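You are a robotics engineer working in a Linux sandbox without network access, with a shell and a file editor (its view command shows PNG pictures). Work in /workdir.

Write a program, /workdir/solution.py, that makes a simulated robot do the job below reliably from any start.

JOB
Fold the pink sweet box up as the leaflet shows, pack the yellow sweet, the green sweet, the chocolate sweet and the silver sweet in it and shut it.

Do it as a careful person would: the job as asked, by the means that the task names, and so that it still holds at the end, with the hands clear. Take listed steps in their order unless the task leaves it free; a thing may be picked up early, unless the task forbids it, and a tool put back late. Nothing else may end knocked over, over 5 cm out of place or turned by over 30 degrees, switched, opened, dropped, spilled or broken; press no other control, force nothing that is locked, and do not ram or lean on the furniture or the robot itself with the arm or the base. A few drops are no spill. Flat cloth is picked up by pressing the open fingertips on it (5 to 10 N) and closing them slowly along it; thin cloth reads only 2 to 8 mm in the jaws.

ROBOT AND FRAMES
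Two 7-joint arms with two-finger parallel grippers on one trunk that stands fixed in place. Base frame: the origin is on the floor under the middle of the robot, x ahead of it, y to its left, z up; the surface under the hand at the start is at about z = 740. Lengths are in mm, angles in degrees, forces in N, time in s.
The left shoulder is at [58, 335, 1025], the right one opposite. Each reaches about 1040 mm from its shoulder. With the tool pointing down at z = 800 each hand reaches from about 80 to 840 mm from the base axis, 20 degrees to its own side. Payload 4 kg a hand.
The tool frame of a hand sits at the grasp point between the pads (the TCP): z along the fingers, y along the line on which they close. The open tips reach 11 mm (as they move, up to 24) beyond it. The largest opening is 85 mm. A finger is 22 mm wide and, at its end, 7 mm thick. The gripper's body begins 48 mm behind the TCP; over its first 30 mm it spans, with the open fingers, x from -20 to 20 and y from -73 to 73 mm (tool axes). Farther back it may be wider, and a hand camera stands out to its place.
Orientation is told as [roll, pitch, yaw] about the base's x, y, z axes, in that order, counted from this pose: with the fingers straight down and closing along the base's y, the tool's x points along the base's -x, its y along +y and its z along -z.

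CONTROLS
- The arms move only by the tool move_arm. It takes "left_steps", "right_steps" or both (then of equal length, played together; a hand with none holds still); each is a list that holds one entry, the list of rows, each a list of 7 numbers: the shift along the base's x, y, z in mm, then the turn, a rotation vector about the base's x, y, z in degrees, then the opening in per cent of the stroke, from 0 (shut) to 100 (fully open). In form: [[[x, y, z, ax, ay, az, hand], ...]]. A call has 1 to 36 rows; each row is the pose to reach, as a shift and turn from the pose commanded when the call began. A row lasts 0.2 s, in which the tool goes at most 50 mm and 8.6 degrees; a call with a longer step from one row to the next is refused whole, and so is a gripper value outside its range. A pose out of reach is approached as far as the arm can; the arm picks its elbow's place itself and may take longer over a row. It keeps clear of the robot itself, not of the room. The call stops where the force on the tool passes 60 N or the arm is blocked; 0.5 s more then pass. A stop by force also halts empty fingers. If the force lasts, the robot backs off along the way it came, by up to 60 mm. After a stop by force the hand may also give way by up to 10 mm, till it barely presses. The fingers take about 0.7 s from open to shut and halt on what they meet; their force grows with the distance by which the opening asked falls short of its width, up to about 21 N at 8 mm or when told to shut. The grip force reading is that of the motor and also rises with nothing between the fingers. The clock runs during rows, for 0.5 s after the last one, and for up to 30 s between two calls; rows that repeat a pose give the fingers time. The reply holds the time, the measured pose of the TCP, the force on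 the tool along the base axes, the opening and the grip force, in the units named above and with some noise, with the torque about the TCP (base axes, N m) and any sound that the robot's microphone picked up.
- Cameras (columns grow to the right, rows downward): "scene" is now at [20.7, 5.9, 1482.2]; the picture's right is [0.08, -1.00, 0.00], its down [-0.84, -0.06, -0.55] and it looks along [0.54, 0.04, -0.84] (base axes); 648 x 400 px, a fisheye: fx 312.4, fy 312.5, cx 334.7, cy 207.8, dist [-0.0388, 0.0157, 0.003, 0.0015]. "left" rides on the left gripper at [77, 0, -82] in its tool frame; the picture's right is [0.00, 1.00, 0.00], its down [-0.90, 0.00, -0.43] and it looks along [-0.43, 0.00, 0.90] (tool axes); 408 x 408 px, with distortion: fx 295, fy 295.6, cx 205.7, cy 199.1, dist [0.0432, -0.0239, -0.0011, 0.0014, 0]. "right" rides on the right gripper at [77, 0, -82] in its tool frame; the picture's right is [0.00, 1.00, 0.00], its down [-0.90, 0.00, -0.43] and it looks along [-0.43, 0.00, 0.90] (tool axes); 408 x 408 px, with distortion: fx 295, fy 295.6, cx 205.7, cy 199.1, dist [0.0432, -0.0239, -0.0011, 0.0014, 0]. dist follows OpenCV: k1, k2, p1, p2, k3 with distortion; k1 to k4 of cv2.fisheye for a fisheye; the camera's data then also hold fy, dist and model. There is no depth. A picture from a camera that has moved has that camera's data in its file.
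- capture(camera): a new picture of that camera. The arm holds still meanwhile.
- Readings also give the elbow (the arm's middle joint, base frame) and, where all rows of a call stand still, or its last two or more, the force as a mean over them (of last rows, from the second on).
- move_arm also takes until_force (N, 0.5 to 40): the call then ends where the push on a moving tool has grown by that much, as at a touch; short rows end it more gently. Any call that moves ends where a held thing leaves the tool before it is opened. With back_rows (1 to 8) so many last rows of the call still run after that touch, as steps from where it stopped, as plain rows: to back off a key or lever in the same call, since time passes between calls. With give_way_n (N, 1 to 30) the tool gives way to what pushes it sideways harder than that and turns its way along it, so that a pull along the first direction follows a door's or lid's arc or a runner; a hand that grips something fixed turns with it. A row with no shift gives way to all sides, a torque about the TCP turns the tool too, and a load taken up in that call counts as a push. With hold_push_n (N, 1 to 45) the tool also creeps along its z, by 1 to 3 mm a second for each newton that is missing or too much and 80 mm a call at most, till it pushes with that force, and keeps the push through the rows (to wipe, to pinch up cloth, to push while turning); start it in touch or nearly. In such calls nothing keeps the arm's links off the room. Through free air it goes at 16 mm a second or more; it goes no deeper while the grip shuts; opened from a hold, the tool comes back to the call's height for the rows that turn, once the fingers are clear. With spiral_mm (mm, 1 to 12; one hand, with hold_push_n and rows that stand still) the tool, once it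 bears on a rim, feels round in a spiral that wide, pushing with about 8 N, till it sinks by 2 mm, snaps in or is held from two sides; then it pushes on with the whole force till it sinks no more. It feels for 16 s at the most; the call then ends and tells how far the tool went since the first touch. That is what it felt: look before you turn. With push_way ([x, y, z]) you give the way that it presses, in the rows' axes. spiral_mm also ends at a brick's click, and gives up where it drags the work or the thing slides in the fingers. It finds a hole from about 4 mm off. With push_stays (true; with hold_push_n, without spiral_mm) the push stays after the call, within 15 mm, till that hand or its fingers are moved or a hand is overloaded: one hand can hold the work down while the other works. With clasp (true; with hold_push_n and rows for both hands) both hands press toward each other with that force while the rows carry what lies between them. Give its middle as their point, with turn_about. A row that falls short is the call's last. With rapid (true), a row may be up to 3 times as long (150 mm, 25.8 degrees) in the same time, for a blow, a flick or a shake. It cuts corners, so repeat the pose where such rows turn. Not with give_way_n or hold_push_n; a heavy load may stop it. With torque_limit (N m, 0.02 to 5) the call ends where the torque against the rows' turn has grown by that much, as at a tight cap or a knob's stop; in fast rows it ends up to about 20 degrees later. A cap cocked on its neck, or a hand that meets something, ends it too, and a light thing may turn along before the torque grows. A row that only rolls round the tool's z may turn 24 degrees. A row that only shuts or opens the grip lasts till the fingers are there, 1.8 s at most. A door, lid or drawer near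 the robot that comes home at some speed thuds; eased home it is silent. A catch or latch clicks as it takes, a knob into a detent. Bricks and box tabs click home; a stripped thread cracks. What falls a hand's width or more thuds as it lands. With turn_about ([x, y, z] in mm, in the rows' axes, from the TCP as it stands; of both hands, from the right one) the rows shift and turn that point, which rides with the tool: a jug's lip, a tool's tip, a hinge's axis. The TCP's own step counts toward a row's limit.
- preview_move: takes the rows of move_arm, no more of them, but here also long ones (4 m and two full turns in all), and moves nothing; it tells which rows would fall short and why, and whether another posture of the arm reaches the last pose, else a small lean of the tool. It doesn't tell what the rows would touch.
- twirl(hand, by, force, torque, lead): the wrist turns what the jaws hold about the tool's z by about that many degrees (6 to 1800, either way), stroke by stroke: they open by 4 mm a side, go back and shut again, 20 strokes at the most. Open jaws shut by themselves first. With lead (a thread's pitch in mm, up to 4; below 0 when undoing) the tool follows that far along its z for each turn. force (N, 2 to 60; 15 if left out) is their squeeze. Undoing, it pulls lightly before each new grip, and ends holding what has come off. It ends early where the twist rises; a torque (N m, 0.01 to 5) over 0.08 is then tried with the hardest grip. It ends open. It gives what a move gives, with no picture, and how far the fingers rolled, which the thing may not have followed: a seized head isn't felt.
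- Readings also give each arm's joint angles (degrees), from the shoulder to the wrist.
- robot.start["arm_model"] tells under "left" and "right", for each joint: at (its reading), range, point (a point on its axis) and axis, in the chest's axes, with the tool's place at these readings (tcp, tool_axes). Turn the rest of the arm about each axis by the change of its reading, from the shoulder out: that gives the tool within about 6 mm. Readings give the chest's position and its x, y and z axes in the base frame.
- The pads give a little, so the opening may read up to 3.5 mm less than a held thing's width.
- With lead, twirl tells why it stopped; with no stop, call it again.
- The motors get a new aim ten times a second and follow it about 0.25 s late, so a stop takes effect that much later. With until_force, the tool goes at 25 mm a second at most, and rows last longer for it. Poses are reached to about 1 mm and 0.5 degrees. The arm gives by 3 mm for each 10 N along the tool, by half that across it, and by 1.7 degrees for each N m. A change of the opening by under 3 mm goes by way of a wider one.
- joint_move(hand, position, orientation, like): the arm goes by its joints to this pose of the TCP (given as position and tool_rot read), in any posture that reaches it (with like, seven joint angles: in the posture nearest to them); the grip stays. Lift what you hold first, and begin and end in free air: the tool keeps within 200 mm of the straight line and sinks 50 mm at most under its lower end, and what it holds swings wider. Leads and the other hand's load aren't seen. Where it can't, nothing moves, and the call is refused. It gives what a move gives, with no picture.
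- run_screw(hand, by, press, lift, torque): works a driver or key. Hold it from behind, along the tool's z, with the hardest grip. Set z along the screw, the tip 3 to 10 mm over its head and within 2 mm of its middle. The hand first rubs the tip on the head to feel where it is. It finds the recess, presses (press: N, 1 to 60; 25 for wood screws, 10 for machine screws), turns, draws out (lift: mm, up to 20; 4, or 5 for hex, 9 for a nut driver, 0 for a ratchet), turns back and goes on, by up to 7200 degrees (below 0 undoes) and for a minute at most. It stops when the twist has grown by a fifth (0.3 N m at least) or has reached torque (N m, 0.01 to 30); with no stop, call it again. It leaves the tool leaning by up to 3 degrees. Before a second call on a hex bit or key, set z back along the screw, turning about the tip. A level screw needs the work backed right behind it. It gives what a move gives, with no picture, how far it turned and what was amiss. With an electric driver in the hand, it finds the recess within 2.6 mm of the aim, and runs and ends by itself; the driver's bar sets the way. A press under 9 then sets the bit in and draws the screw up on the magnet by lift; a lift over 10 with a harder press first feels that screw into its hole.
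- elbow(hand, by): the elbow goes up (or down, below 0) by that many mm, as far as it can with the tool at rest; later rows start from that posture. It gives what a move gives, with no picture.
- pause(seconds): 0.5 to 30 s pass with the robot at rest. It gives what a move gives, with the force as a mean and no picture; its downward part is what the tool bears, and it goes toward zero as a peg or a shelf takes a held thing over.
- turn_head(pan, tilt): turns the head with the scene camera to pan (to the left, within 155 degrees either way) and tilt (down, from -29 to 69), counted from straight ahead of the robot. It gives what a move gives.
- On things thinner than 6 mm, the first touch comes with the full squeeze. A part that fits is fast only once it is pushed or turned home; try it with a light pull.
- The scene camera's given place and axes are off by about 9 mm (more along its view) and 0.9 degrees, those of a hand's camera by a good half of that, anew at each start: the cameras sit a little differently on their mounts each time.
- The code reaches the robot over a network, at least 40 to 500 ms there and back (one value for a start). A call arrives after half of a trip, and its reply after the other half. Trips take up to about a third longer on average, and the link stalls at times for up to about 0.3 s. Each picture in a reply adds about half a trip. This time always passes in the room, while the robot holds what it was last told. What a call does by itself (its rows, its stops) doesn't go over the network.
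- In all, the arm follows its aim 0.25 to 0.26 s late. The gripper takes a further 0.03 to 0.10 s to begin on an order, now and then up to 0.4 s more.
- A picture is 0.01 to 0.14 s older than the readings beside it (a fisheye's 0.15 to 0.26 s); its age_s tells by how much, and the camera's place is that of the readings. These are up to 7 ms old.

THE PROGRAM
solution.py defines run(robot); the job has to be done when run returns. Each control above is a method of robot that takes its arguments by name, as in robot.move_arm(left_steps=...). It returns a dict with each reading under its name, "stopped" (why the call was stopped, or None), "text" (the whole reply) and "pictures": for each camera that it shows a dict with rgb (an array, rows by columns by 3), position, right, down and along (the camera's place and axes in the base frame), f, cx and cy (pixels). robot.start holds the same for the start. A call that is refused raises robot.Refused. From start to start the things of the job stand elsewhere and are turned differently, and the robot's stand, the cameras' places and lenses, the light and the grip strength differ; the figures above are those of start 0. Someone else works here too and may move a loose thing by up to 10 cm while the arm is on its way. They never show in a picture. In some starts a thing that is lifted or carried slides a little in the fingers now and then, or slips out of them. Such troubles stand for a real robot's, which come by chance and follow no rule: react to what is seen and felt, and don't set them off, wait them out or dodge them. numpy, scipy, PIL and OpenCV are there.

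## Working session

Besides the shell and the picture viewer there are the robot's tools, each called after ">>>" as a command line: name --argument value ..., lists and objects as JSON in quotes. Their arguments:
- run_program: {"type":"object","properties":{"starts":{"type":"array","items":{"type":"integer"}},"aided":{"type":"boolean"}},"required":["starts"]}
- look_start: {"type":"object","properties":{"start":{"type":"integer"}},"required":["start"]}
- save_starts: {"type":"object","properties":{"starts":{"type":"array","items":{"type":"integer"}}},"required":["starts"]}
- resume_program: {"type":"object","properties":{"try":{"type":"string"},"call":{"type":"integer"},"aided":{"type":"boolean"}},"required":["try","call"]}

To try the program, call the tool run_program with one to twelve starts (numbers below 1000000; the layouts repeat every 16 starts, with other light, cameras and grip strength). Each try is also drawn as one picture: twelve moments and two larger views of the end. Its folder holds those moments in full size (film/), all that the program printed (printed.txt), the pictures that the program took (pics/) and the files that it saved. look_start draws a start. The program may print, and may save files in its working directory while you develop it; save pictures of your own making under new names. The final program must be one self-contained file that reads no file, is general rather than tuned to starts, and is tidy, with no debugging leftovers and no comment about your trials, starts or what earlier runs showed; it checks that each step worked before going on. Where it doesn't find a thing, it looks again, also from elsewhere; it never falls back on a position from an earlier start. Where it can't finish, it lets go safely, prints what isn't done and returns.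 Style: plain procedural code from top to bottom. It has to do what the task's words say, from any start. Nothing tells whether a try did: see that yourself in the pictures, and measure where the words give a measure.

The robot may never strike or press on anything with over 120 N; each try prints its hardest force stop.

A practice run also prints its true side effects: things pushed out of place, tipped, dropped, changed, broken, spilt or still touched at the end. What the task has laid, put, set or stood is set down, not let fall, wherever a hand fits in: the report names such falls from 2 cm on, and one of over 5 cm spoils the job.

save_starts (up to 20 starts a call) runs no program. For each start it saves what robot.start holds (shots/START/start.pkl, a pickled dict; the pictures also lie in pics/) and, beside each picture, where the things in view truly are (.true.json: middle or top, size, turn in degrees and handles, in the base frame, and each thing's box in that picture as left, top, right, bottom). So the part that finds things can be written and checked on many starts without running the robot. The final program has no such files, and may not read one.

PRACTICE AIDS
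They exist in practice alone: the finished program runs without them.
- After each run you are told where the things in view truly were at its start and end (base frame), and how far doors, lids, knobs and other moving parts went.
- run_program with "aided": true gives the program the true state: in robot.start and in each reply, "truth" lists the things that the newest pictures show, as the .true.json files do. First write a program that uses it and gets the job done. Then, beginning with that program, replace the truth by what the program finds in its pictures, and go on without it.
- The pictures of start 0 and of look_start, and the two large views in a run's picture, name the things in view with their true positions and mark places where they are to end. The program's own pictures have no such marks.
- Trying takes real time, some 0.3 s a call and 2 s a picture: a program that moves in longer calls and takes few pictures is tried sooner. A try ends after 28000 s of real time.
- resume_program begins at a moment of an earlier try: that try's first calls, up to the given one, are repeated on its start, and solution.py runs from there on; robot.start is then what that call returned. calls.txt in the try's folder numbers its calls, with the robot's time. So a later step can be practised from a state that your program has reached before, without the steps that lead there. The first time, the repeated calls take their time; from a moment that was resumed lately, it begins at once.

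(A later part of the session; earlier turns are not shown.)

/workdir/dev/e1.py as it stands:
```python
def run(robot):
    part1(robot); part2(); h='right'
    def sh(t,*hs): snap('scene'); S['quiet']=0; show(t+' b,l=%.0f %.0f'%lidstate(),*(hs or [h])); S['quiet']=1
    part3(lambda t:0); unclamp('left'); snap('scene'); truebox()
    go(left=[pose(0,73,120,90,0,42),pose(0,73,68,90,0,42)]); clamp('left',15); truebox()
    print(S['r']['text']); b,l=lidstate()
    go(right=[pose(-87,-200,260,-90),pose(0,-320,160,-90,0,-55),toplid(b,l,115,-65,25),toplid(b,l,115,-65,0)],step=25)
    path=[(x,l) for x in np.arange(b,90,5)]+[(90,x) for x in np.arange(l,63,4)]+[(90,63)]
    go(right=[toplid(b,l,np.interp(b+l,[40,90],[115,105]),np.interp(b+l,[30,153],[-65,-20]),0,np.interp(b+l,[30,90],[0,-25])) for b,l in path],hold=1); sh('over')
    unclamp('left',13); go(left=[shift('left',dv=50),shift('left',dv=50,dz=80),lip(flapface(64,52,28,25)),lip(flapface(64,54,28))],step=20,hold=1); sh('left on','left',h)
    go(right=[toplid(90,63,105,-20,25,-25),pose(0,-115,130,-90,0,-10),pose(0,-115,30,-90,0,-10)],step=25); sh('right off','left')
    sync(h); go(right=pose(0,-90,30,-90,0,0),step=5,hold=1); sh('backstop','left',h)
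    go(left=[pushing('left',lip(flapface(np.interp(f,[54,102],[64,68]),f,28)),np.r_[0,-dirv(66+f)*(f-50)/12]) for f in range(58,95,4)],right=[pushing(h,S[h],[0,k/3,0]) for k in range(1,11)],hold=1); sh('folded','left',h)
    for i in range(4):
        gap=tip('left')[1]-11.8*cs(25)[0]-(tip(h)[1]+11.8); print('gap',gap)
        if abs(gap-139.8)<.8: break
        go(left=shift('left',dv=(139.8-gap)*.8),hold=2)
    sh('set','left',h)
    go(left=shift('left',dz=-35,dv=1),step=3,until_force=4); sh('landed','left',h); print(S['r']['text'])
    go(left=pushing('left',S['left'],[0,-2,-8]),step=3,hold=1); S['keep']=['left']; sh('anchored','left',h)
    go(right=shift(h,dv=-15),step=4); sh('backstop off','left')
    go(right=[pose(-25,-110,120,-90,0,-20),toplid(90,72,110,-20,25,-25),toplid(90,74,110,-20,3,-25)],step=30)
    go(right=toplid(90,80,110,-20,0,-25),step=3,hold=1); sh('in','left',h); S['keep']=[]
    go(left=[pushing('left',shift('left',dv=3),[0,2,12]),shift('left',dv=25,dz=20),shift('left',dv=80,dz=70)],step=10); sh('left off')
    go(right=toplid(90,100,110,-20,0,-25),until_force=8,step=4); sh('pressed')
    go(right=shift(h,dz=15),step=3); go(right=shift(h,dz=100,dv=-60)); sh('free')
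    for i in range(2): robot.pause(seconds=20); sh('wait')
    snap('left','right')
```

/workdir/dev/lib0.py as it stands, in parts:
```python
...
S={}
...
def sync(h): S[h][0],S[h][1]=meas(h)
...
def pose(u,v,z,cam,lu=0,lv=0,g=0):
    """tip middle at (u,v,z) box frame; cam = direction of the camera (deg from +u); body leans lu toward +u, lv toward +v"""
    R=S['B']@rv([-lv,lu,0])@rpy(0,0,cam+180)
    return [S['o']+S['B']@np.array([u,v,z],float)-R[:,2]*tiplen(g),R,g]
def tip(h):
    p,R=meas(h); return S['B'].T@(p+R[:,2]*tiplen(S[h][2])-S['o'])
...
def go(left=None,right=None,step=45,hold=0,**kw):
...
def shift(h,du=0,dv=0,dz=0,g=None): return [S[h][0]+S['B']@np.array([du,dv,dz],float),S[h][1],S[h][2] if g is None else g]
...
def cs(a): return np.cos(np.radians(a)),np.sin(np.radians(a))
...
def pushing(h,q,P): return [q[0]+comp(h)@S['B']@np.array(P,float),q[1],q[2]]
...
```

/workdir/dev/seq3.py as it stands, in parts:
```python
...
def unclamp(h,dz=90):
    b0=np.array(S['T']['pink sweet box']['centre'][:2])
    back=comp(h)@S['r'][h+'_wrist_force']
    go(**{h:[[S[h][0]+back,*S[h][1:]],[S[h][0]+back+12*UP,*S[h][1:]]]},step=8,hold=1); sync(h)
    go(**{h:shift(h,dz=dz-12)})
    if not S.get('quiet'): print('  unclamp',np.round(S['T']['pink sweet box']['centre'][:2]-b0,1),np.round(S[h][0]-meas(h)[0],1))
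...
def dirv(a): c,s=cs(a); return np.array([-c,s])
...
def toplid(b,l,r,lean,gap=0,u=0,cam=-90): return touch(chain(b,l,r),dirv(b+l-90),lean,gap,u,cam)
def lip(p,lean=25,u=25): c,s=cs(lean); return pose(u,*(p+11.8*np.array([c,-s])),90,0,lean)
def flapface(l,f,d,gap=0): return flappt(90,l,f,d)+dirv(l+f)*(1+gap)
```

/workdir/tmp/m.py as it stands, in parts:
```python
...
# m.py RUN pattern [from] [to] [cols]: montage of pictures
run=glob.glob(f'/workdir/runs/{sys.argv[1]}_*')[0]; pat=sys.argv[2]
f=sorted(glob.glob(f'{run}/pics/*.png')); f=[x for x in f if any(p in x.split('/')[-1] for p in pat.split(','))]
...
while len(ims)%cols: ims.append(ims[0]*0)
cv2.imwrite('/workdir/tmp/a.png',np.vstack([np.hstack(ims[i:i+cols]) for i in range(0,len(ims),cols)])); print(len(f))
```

```bash
cd /workdir; ls runs/049_start13/pics | grep png | tail -22 | tr '\n' ' '; grep -n -B3 -A3 "^taken" runs/049_start13/printed.txt | cut -c1-200; cat > tmp/z.py <<'E'
import sys,glob,cv2,numpy as np
# z.py RUN from to cols x0 y0 size : zoomed scene crops (negative from = from the end)
run=glob.glob(f'/workdir/runs/{sys.argv[1]}_*')[0]; a,b,cols,x0,y0,n=map(int,sys.argv[2:8])
f=sorted(glob.glob(f'{run}/pics/*scene.png'))[a:b or None]; ims=[]
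for x in f:
    i=cv2.resize(cv2.imread(x)[y0:y0+n,x0:x0+n],(360,360),interpolation=cv2.INTER_CUBIC); cv2.putText(i,x.split('/')[-1][:3],(4,16),0,.55,(0,255,255),2); ims.append(i)
while len(ims)%cols: ims.append(ims[0]*0)
cv2.imwrite('/workdir/tmp/a.png',np.vstack([np.hstack(ims[i:i+cols]) for i in range(0,len(ims),cols)]))
E
python3 tmp/z.py 049 -12 -4 4 270 130 140
```

```text
101_scene.png 102_right.png 139_scene.png 140_right.png 155_scene.png 162_scene.png 166_scene.png 168_scene.png 170_scene.png 172_scene.png 174_scene.png 176_scene.png 178_scene.png 180_scene.png 183_scene.png 185_scene.png 187_scene.png 190_scene.png 193_scene.png 195_scene.png 196_left.png 197_right.png 40-gap 140.25740291086223
41-set b,l=90 66 l tip [23.7 73.7 75.7] F [0.7 2.6 1.9] | r tip [  1.3 -89.1  31.7] F [-1.  -2.9  0.8] | bw=90 llw=94 l=66 lf=98 rlw=90 | box 469 -126 -178 t0
42-landed b,l=90 74 l tip [24.5 74.2 55.2] F [0.4 2.7 1.9] | r tip [  1.3 -89.4  31.6] F [-0.9 -2.7 -0.1] | bw=89 llw=94 l=74 lf=101 rlw=90 | box 469 -126 -178 t0
43:taken
44-anchored b,l=89 74 l tip [24.6 73.6 54.3] F [0.3 5.3 9.2] | r tip [  1.3 -89.6  31.6] F [ 0.6 -2.5  0.2] | bw=90 llw=94 l=74 lf=102 rlw=90 | box 469 -126 -178 t0
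45-backstop off b,l=86 78 l tip [24.6 73.2 54.4] F [-0.8  3.1  8.4] | bw=86 llw=94 l=78 lf=97 rlw=90 | box 469 -126 -178 t0
46-in b,l=76 84 l tip [23.5 73.4 49.1] F [ 0.8  1.9 -0.7] | r tip [-23.6  41.8  77.9] F [-0.3 -1.4  1.6] | llw=94 l=84 lf=-5 rlw=90 | box 455 -149 173 t0
```

View /workdir/tmp/a.png

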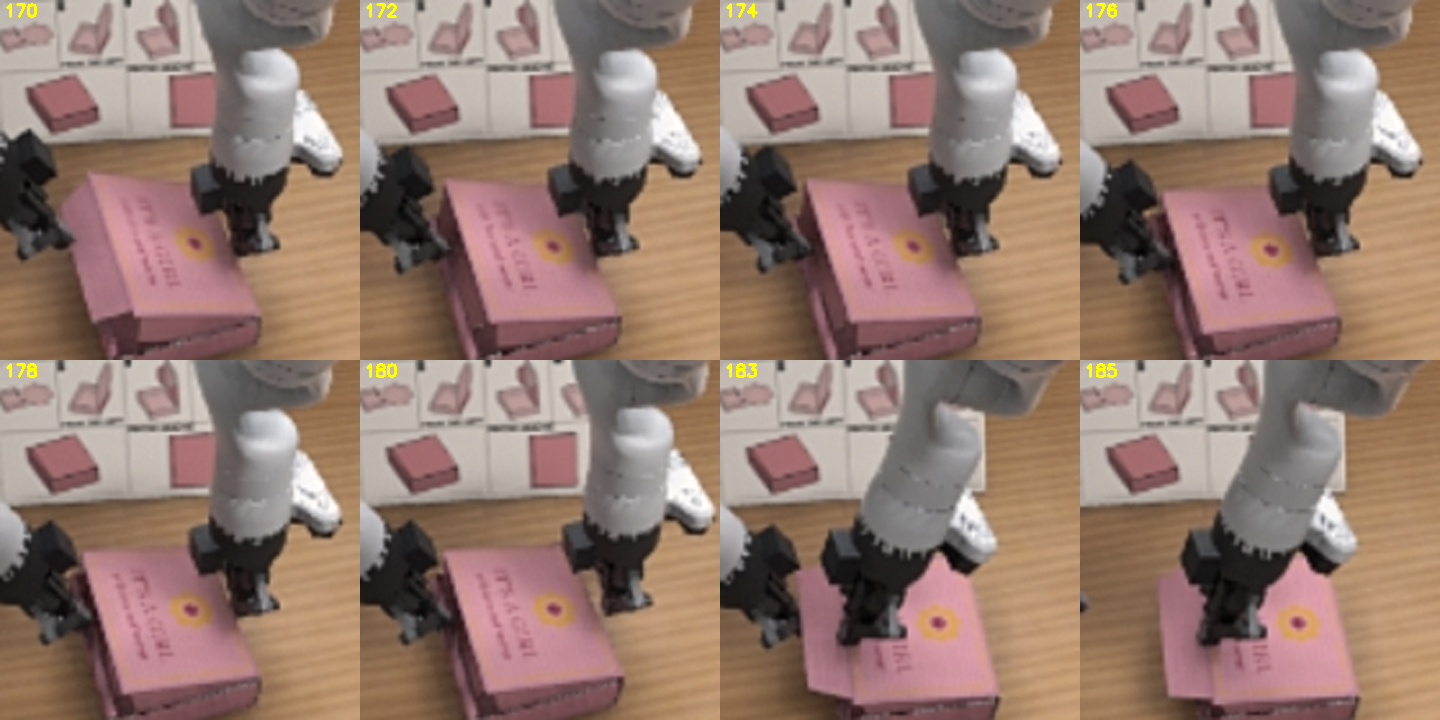

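```bash
cd /workdir
python3 - <<'E'
s=open('dev/e1.py').read()
a=s.index("    unclamp('left',13)"); b=s.index("    for i in range(2): robot.pause")
s=s[:a]+'''    unclamp('left',13); go(left=[shift('left',dv=50),shift('left',dv=50,dz=80),lip(flapface(62,52,18,25)),lip(flapface(62,53,18,8))],step=20,hold=1); sync('left')
    go(left=lip(flapface(62,54,18)),step=4,hold=1); sh('left on','left',h)
    go(right=[toplid(90,63,105,-20,25,-25),pose(0,-115,130,-90,0,-10),pose(0,-115,30,-90,0,-10),pose(0,-100,30,-90)],step=25,hold=1); sync(h)
    go(right=pose(0,-90,30,-90,0,0),step=5,hold=1); sh('backstop','left',h)
    go(left=[pushing('left',lip(flapface(np.interp(f,[54,102],[62,69]),f,18)),np.r_[0,-dirv(66+f)*(f-50)/9]) for f in range(58,99,4)],right=[pushing(h,S[h],[0,k/2.5,0]) for k in range(1,12)],hold=1); sh('folded','left',h)
    for i in range(4):
        gap=tip('left')[1]-11.8*cs(25)[0]-(tip(h)[1]+11.8); print('gap',gap)
        if abs(gap-139.8)<.7: break
        go(left=shift('left',dv=(139.8-gap)*.9),hold=2)
    sh('set','left',h)
    go(left=shift('left',dz=72-tip('left')[2]-4,dv=.8),step=3,hold=1); sh('entry','left',h)
    go(left=shift('left',dz=-25,dv=4),step=3,until_force=4); sh('landed','left',h)
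    go(left=shift('left',dv=5,dz=-.5),step=1.5,hold=1); sh('easing','left',h)
    go(left=[shift('left',dv=8,dz=1),shift('left',dv=18,dz=8)],step=2,hold=1); sh('off','left',h)
    go(left=[pose(25,100,110,90,0,20),toplid(90,75,128,15,15,0,90)],step=20); sh('above')
    go(left=toplid(90,78,128,15,0,0,90),step=15); go(left=toplid(90,98,128,15,0,0,90),until_force=8,step=4); sh('pressed','left',h)
    go(right=[shift(h,dv=-20),shift(h,dv=-60,dz=120)],step=20); sh('right away','left')
    go(left=shift('left',dz=15),step=3); go(left=shift('left',dz=100,dv=60)); sh('free')
'''+s[b:]
s=s.replace("print(S['r']['text']); ","")
open('dev/e1.py','w').write(s)
E
cat dev/lib0.py dev/seq3.py dev/e1.py > solution.py; grep -n -m1 -B22 "right_mean force" runs/049_start13/printed.txt | cut -c1-250
```

```text
2-front done  | fw=90 iw=95 lbe=80 lfe=90 ls=90 rfe=90 rs=90 wt=84 | box 471 -126 -178 t0
3-  edge at 38.4 of 42.5 z 0.3 N 11.2 Fz 0.3 base 0.5 [ -87.5 -225. ]
4-  edge at 41.6 of 42.5 z 0.1 N 10.5 Fz 1.0 base -2.9 [  87.5 -225. ]
5-  unclamp [0. 0.] [-0.7 -0.7 -3. ]
6-end  | lbe=80 lf=53 | box 471 -125 -178 t0
7-clamp [ 0.1 -0.7 25.4] [0. 0.] [ 0.7 -0.4  0.7]
8-  unclamp [-1.  0.] [ 0.3 -1.8  0.9]
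9-clamp [ 0.9  4.2 14.2] [0. 0.] [ 1.  -2.6  3.6]
10-time_s: 336.7
11-left_position: [466.0, -34.4, 811.2]
12-left_tool_rot: [0.7, -42.6, -87.4]
13-left_wrist_force: [0.7, 4.2, 14.2]
14-left_mean force: [0.31, 3.43, 12.25]
15-left_still pressing with: 14.4
16-left_moment: [-0.15, 0.03, 0.02]
17-left_gripper_width: 0.0
18-left_gripper_force: 23.0
19-left_joint angles: [-8.9, 56.5, -47.5, 110.3, -12.6, 7.2, -96.8]
20-left_elbow: [403.5, 393.5, 1261.6]
21-right_position: [391.4, -301.3, 941.5]
22-right_tool_rot: [0.3, 5.0, 92.4]
23-right_wrist_force: [-0.8, -0.9, 0.0]
24:right_mean force: [0.21, -0.03, 0.25]
```

>>> run_program --starts '[13]' --aided true

```text
start 13: the program ran to its end; ended at 439 s after 166 calls; force stops 0; side effects: none; picture: runs/050_start13/film.png
truly, at the start (base frame, mm): pink sweet box middle [472.0, -126.0, 741.0], turned -178.0 degrees; yellow sweet middle [540.0, 282.0, 753.0], turned -133.0 degrees; pink sweet box inside top [472.0, -127.0, 743.0], turned -178.0 degrees; green sweet middle [490.0, 228.0, 753.0], turned -133.0 degrees; chocolate sweet middle [594.0, 232.0, 753.0], turned -133.0 degrees; silver sweet middle [544.0, 178.0, 752.0], turned -133.0 degrees; pink sweet box left side middle [589.0, -121.0, 741.0], turned to 0.0 degrees (shut 90.0, open 0.0); pink sweet box left front ear middle [585.0, -19.0, 741.0], turned to -0.0 degrees (shut 90.0, open 0.0); pink sweet box front wall middle [468.0, -24.0, 741.0], turned to -0.0 degrees (shut 90.0, open 0.0); sweets tray middle [542.0, 230.0, 746.0], turned -133.0 degrees; pink sweet box left back ear middle [593.0, -223.0, 741.0], turned to 0.0 degrees (shut 90.0, open 0.0); pink sweet box back wall middle [476.0, -228.0, 741.0], turned to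 -0.0 degrees (shut 90.0, open 0.0); pink sweet box wall top middle [467.0, 5.0, 741.0], turned to -0.0 degrees (shut 90.0, open 0.0); pink sweet box inner wall middle [466.0, 34.0, 741.0], turned to -0.0 degrees (shut 90.0, open 0.0); sweet box leaflet middle [797.0, -125.0, 873.0], turned -102.0 degrees; pink sweet box right side middle [355.0, -130.0, 741.0], turned to 0.0 degrees (shut 90.0, open 0.0)
truly, at the end (base frame, mm): yellow sweet middle [540.0, 282.0, 753.0], turned -133.0 degrees; green sweet middle [490.0, 228.0, 753.0], turned -133.0 degrees; chocolate sweet middle [594.0, 232.0, 753.0], turned -133.0 degrees; silver sweet middle [544.0, 178.0, 752.0], turned -133.0 degrees; pink sweet box wall top middle [467.0, -47.0, 792.0], turned to 92.2 degrees (shut 90.0, open 0.0); pink sweet box front wall middle [466.0, -44.0, 767.0], turned to 89.5 degrees (shut 90.0, open 0.0); pink sweet box inner wall middle [467.0, -51.0, 767.0], turned to 88.3 degrees (shut 90.0, open 0.0); pink sweet box back wall middle [470.0, -198.0, 767.0], turned to 87.7 degrees (shut 90.0, open 0.0); pink sweet box lid flap middle [467.0, -55.0, 765.0], turned to 83.3 degrees (shut 90.0, open 0.0); pink sweet box lid middle [468.0, -128.0, 789.0], turned to 94.9 degrees (shut 90.0, open 0.0); pink sweet box left lid wing middle [554.0, -124.0, 770.0], turned to 93.2 degrees (shut 90.0, open 0.0); pink sweet box right lid wing middle [381.0, -127.0, 770.0], turned to 90.4 degrees (shut 90.0, open 0.0); pink sweet box right side middle [376.0, -123.0, 767.0], turned to 89.7 degrees (shut 90.0, open 0.0); pink sweet box left side middle [560.0, -119.0, 767.0], turned to 89.7 degrees (shut 90.0, open 0.0); sweets tray middle [542.0, 230.0, 746.0], turned -133.0 degrees; sweet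 box leaflet middle [797.0, -125.0, 873.0], turned -102.0 degrees
truly, parts that move: pink sweet box left side turns from 90 (shut) to 0 (open) degrees: 0 at the start, 0 to 161.6 on the way, 89.7 at the end; pink sweet box left front ear turns from 90 (shut) to 0 (open) degrees: -0 at the start, -78.9 to 149.1 on the way, 89.6 at the end; pink sweet box front wall turns from 90 (shut) to 0 (open) degrees: -0 at the start, -0.1 to 90.5 on the way, 89.5 at the end; pink sweet box left back ear turns from 90 (shut) to 0 (open) degrees: 0 at the start, -78.9 to 154 on the way, 81.4 at the end; pink sweet box back wall turns from 90 (shut) to 0 (open) degrees: -0 at the start, -0.2 to 90.5 on the way, 87.7 at the end; pink sweet box wall top turns from 90 (shut) to 0 (open) degrees: -0 at the start, -0 to 154.7 on the way, 92.2 at the end; pink sweet box inner wall turns from 90 (shut) to 0 (open) degrees: -0 at the start, -0 to 108.4 on the way, 88.3 at the end; pink sweet box right side turns from 90 (shut) to 0 (open) degrees: 0 at the start, 0 to 161.2 on the way, 89.7 at the end
2 -126 -178 t0
  edge at 39.1 of 42.5 z 0.1 N 12.1 Fz 1.0 base 0.2 [  87.5 -225. ]
  unclamp [0. 0.] [1.4 0.8 0.1]
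end  | lbe=81 lf=53 rbe=81 | box 472 -126 -178 t0
clamp [ 0.3  1.  25.2] [1. 0.] [0.4 0.2 0.8]
  unclamp [-1.  1.] [ 1.  -2.1  3. ]
clamp [ 0.8  4.7 14.3] [0. 0.] [ 0.5 -3.5  4.6]
over b,l=90 60 r tip [-22.9   5.6 102.3] F [-0.7 -0.2  1.1] | bw=90 llw=94 l=60 lf=52 rlw=90 | box 472 -128 -178 t0
left on b,l=89 61 l tip [ 27.   77.3 107.8] F [0.7 0.5 0.6] | r tip [-22.4   5.8 101.7] F [1.  0.2 0.6] | bw=90 llw=94 l=61 lf=56 rlw=90 | box 472 -128 -178 t0
backstop b,l=90 60 l tip [ 27.   77.6 107.9] F [0.8 1.1 2.1] | r tip [  0.4 -89.1  29.4] F [ 0.4 -2.2  0.7] | bw=90 llw=94 l=60 lf=61 rlw=90 | box 471 -127 -179 t0
folded b,l=90 67 l tip [25.  70.9 82.5] F [0.7 4.7 2.6] | r tip [ -2.2 -87.7  31. ] F [-0.7 -3.4  1.5] | bw=89 llw=94 l=67 lf=101 rlw=90 | box 469 -125 -179 t0
gap 136.0650625272673
gap 138.2986826730974
gap 139.24455161499517
set b,l=90 67 l tip [24.  74.5 82.5] F [0.  2.8 1.2] | r tip [ -1.8 -87.2  30.7] F [-0.9 -3.3 -0.2] | bw=89 llw=94 l=67 lf=94 rlw=90 | box 469 -125 -178 t0
entry b,l=90 74 l tip [24.2 76.1 67. ] F [0.8 2.4 1.6] | r tip [ -1.6 -87.5  30.6] F [-0.5 -2.9  0.1] | bw=89 llw=94 l=74 lf=97 rlw=90 | box 469 -125 -179 t0
landed b,l=90 79 l tip [24.6 77.8 53.6] F [0.9 2.  0.9] | r tip [ -2.7 -87.6  30.7] F [-0.1 -1.1 -0.3] | bw=89 llw=94 l=79 lf=96 rlw=90 | box 469 -125 -179 t0
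easing b,l=88 81 l tip [23.5 81.4 53.2] F [ 0.1 -0.   1.4] | r tip [ -2.7 -87.4  30.8] F [0.3 0.2 0.3] | bw=86 llw=94 l=81 lf=93 rlw=90 | box 468 -122 -179 t0
off b,l=88 81 l tip [ 25.  100.4  60.8] F [-0.  -0.2  0.2] | r tip [ -2.7 -87.4  30.7] F [ 0.1 -1.   0.6] | bw=86 llw=94 l=81 lf=93 rlw=90 | box 468 -122 -179 t0
above b,l=88 81 r tip [ -2.7 -87.4  30.7] F [0.1 0.2 0.2] | bw=86 llw=94 l=81 lf=93 rlw=90 | box 468 -122 -179 t0
pressed b,l=90 95 l tip [-1.  40.5 51. ] F [-0.   1.6  1.1] | r tip [ -2.7 -87.4  30.8] F [ 0.3 -0.4 -0.1] | bw=88 llw=93 l=95 lf=83 rlw=90 | box 468 -121 -179 t0
right away b,l=90 95 l tip [-0.7 39.9 51.1] F [0.3 0.9 0.1] | llw=93 l=95 lf=83 rlw=90 | box 468 -121 -179 t0
free b,l=90 95 r tip [  -1.6 -147.3  150.9] F [-0.5  0.5 -0.7] | bw=88 llw=93 l=95 lf=83 rlw=90 | box 468 -121 -179 t0
wait b,l=90 95 r tip [  -1.6 -147.3  150.9] F [-0.5  0.5 -0.7] | bw=88 llw=93 l=95 lf=83 rlw=90 | box 468 -121 -179 t0
wait b,l=90 95 r tip [  -1.6 -147.3  150.9] F [-0.5  0.5 -0.7] | bw=88 llw=93 l=95 lf=83 rlw=90 | box 468 -121 -179 t0
```

```bash
cd /workdir; ls; ls dev tmp runs | head -150
```

```text
dev
pics
runs
shots
solution.py
start0
tmp
dev:
e1.py
lib0.py
roll1.py
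seq1.py
seq2.py
seq3.py

runs:
002_start7
003_start13
004_start13
005_start13
006_start13
007_start13
008_start13
009_start13
010_start13
011_start13
012_start13
013_start13
014_start13
015_start13
016_start13
017_start13
018_start13
019_start13
020_start13
021_start13
022_start13
023_start13
024_start13
025_start13
026_start13
027_start13
028_start13
029_start13
030_start13
031_start13
032_start13
033_start13
034_start13
035_start13
036_start13
037_start13
038_start13
039_start13
040_start13
041_start13
042_start13
043_start13
044_start13
045_start13
046_start13
047_start13
048_start13
049_start13
050_start13

tmp:
a.png
m.py
m0.png
m1.png
mont.py
viz.py
z.py
```

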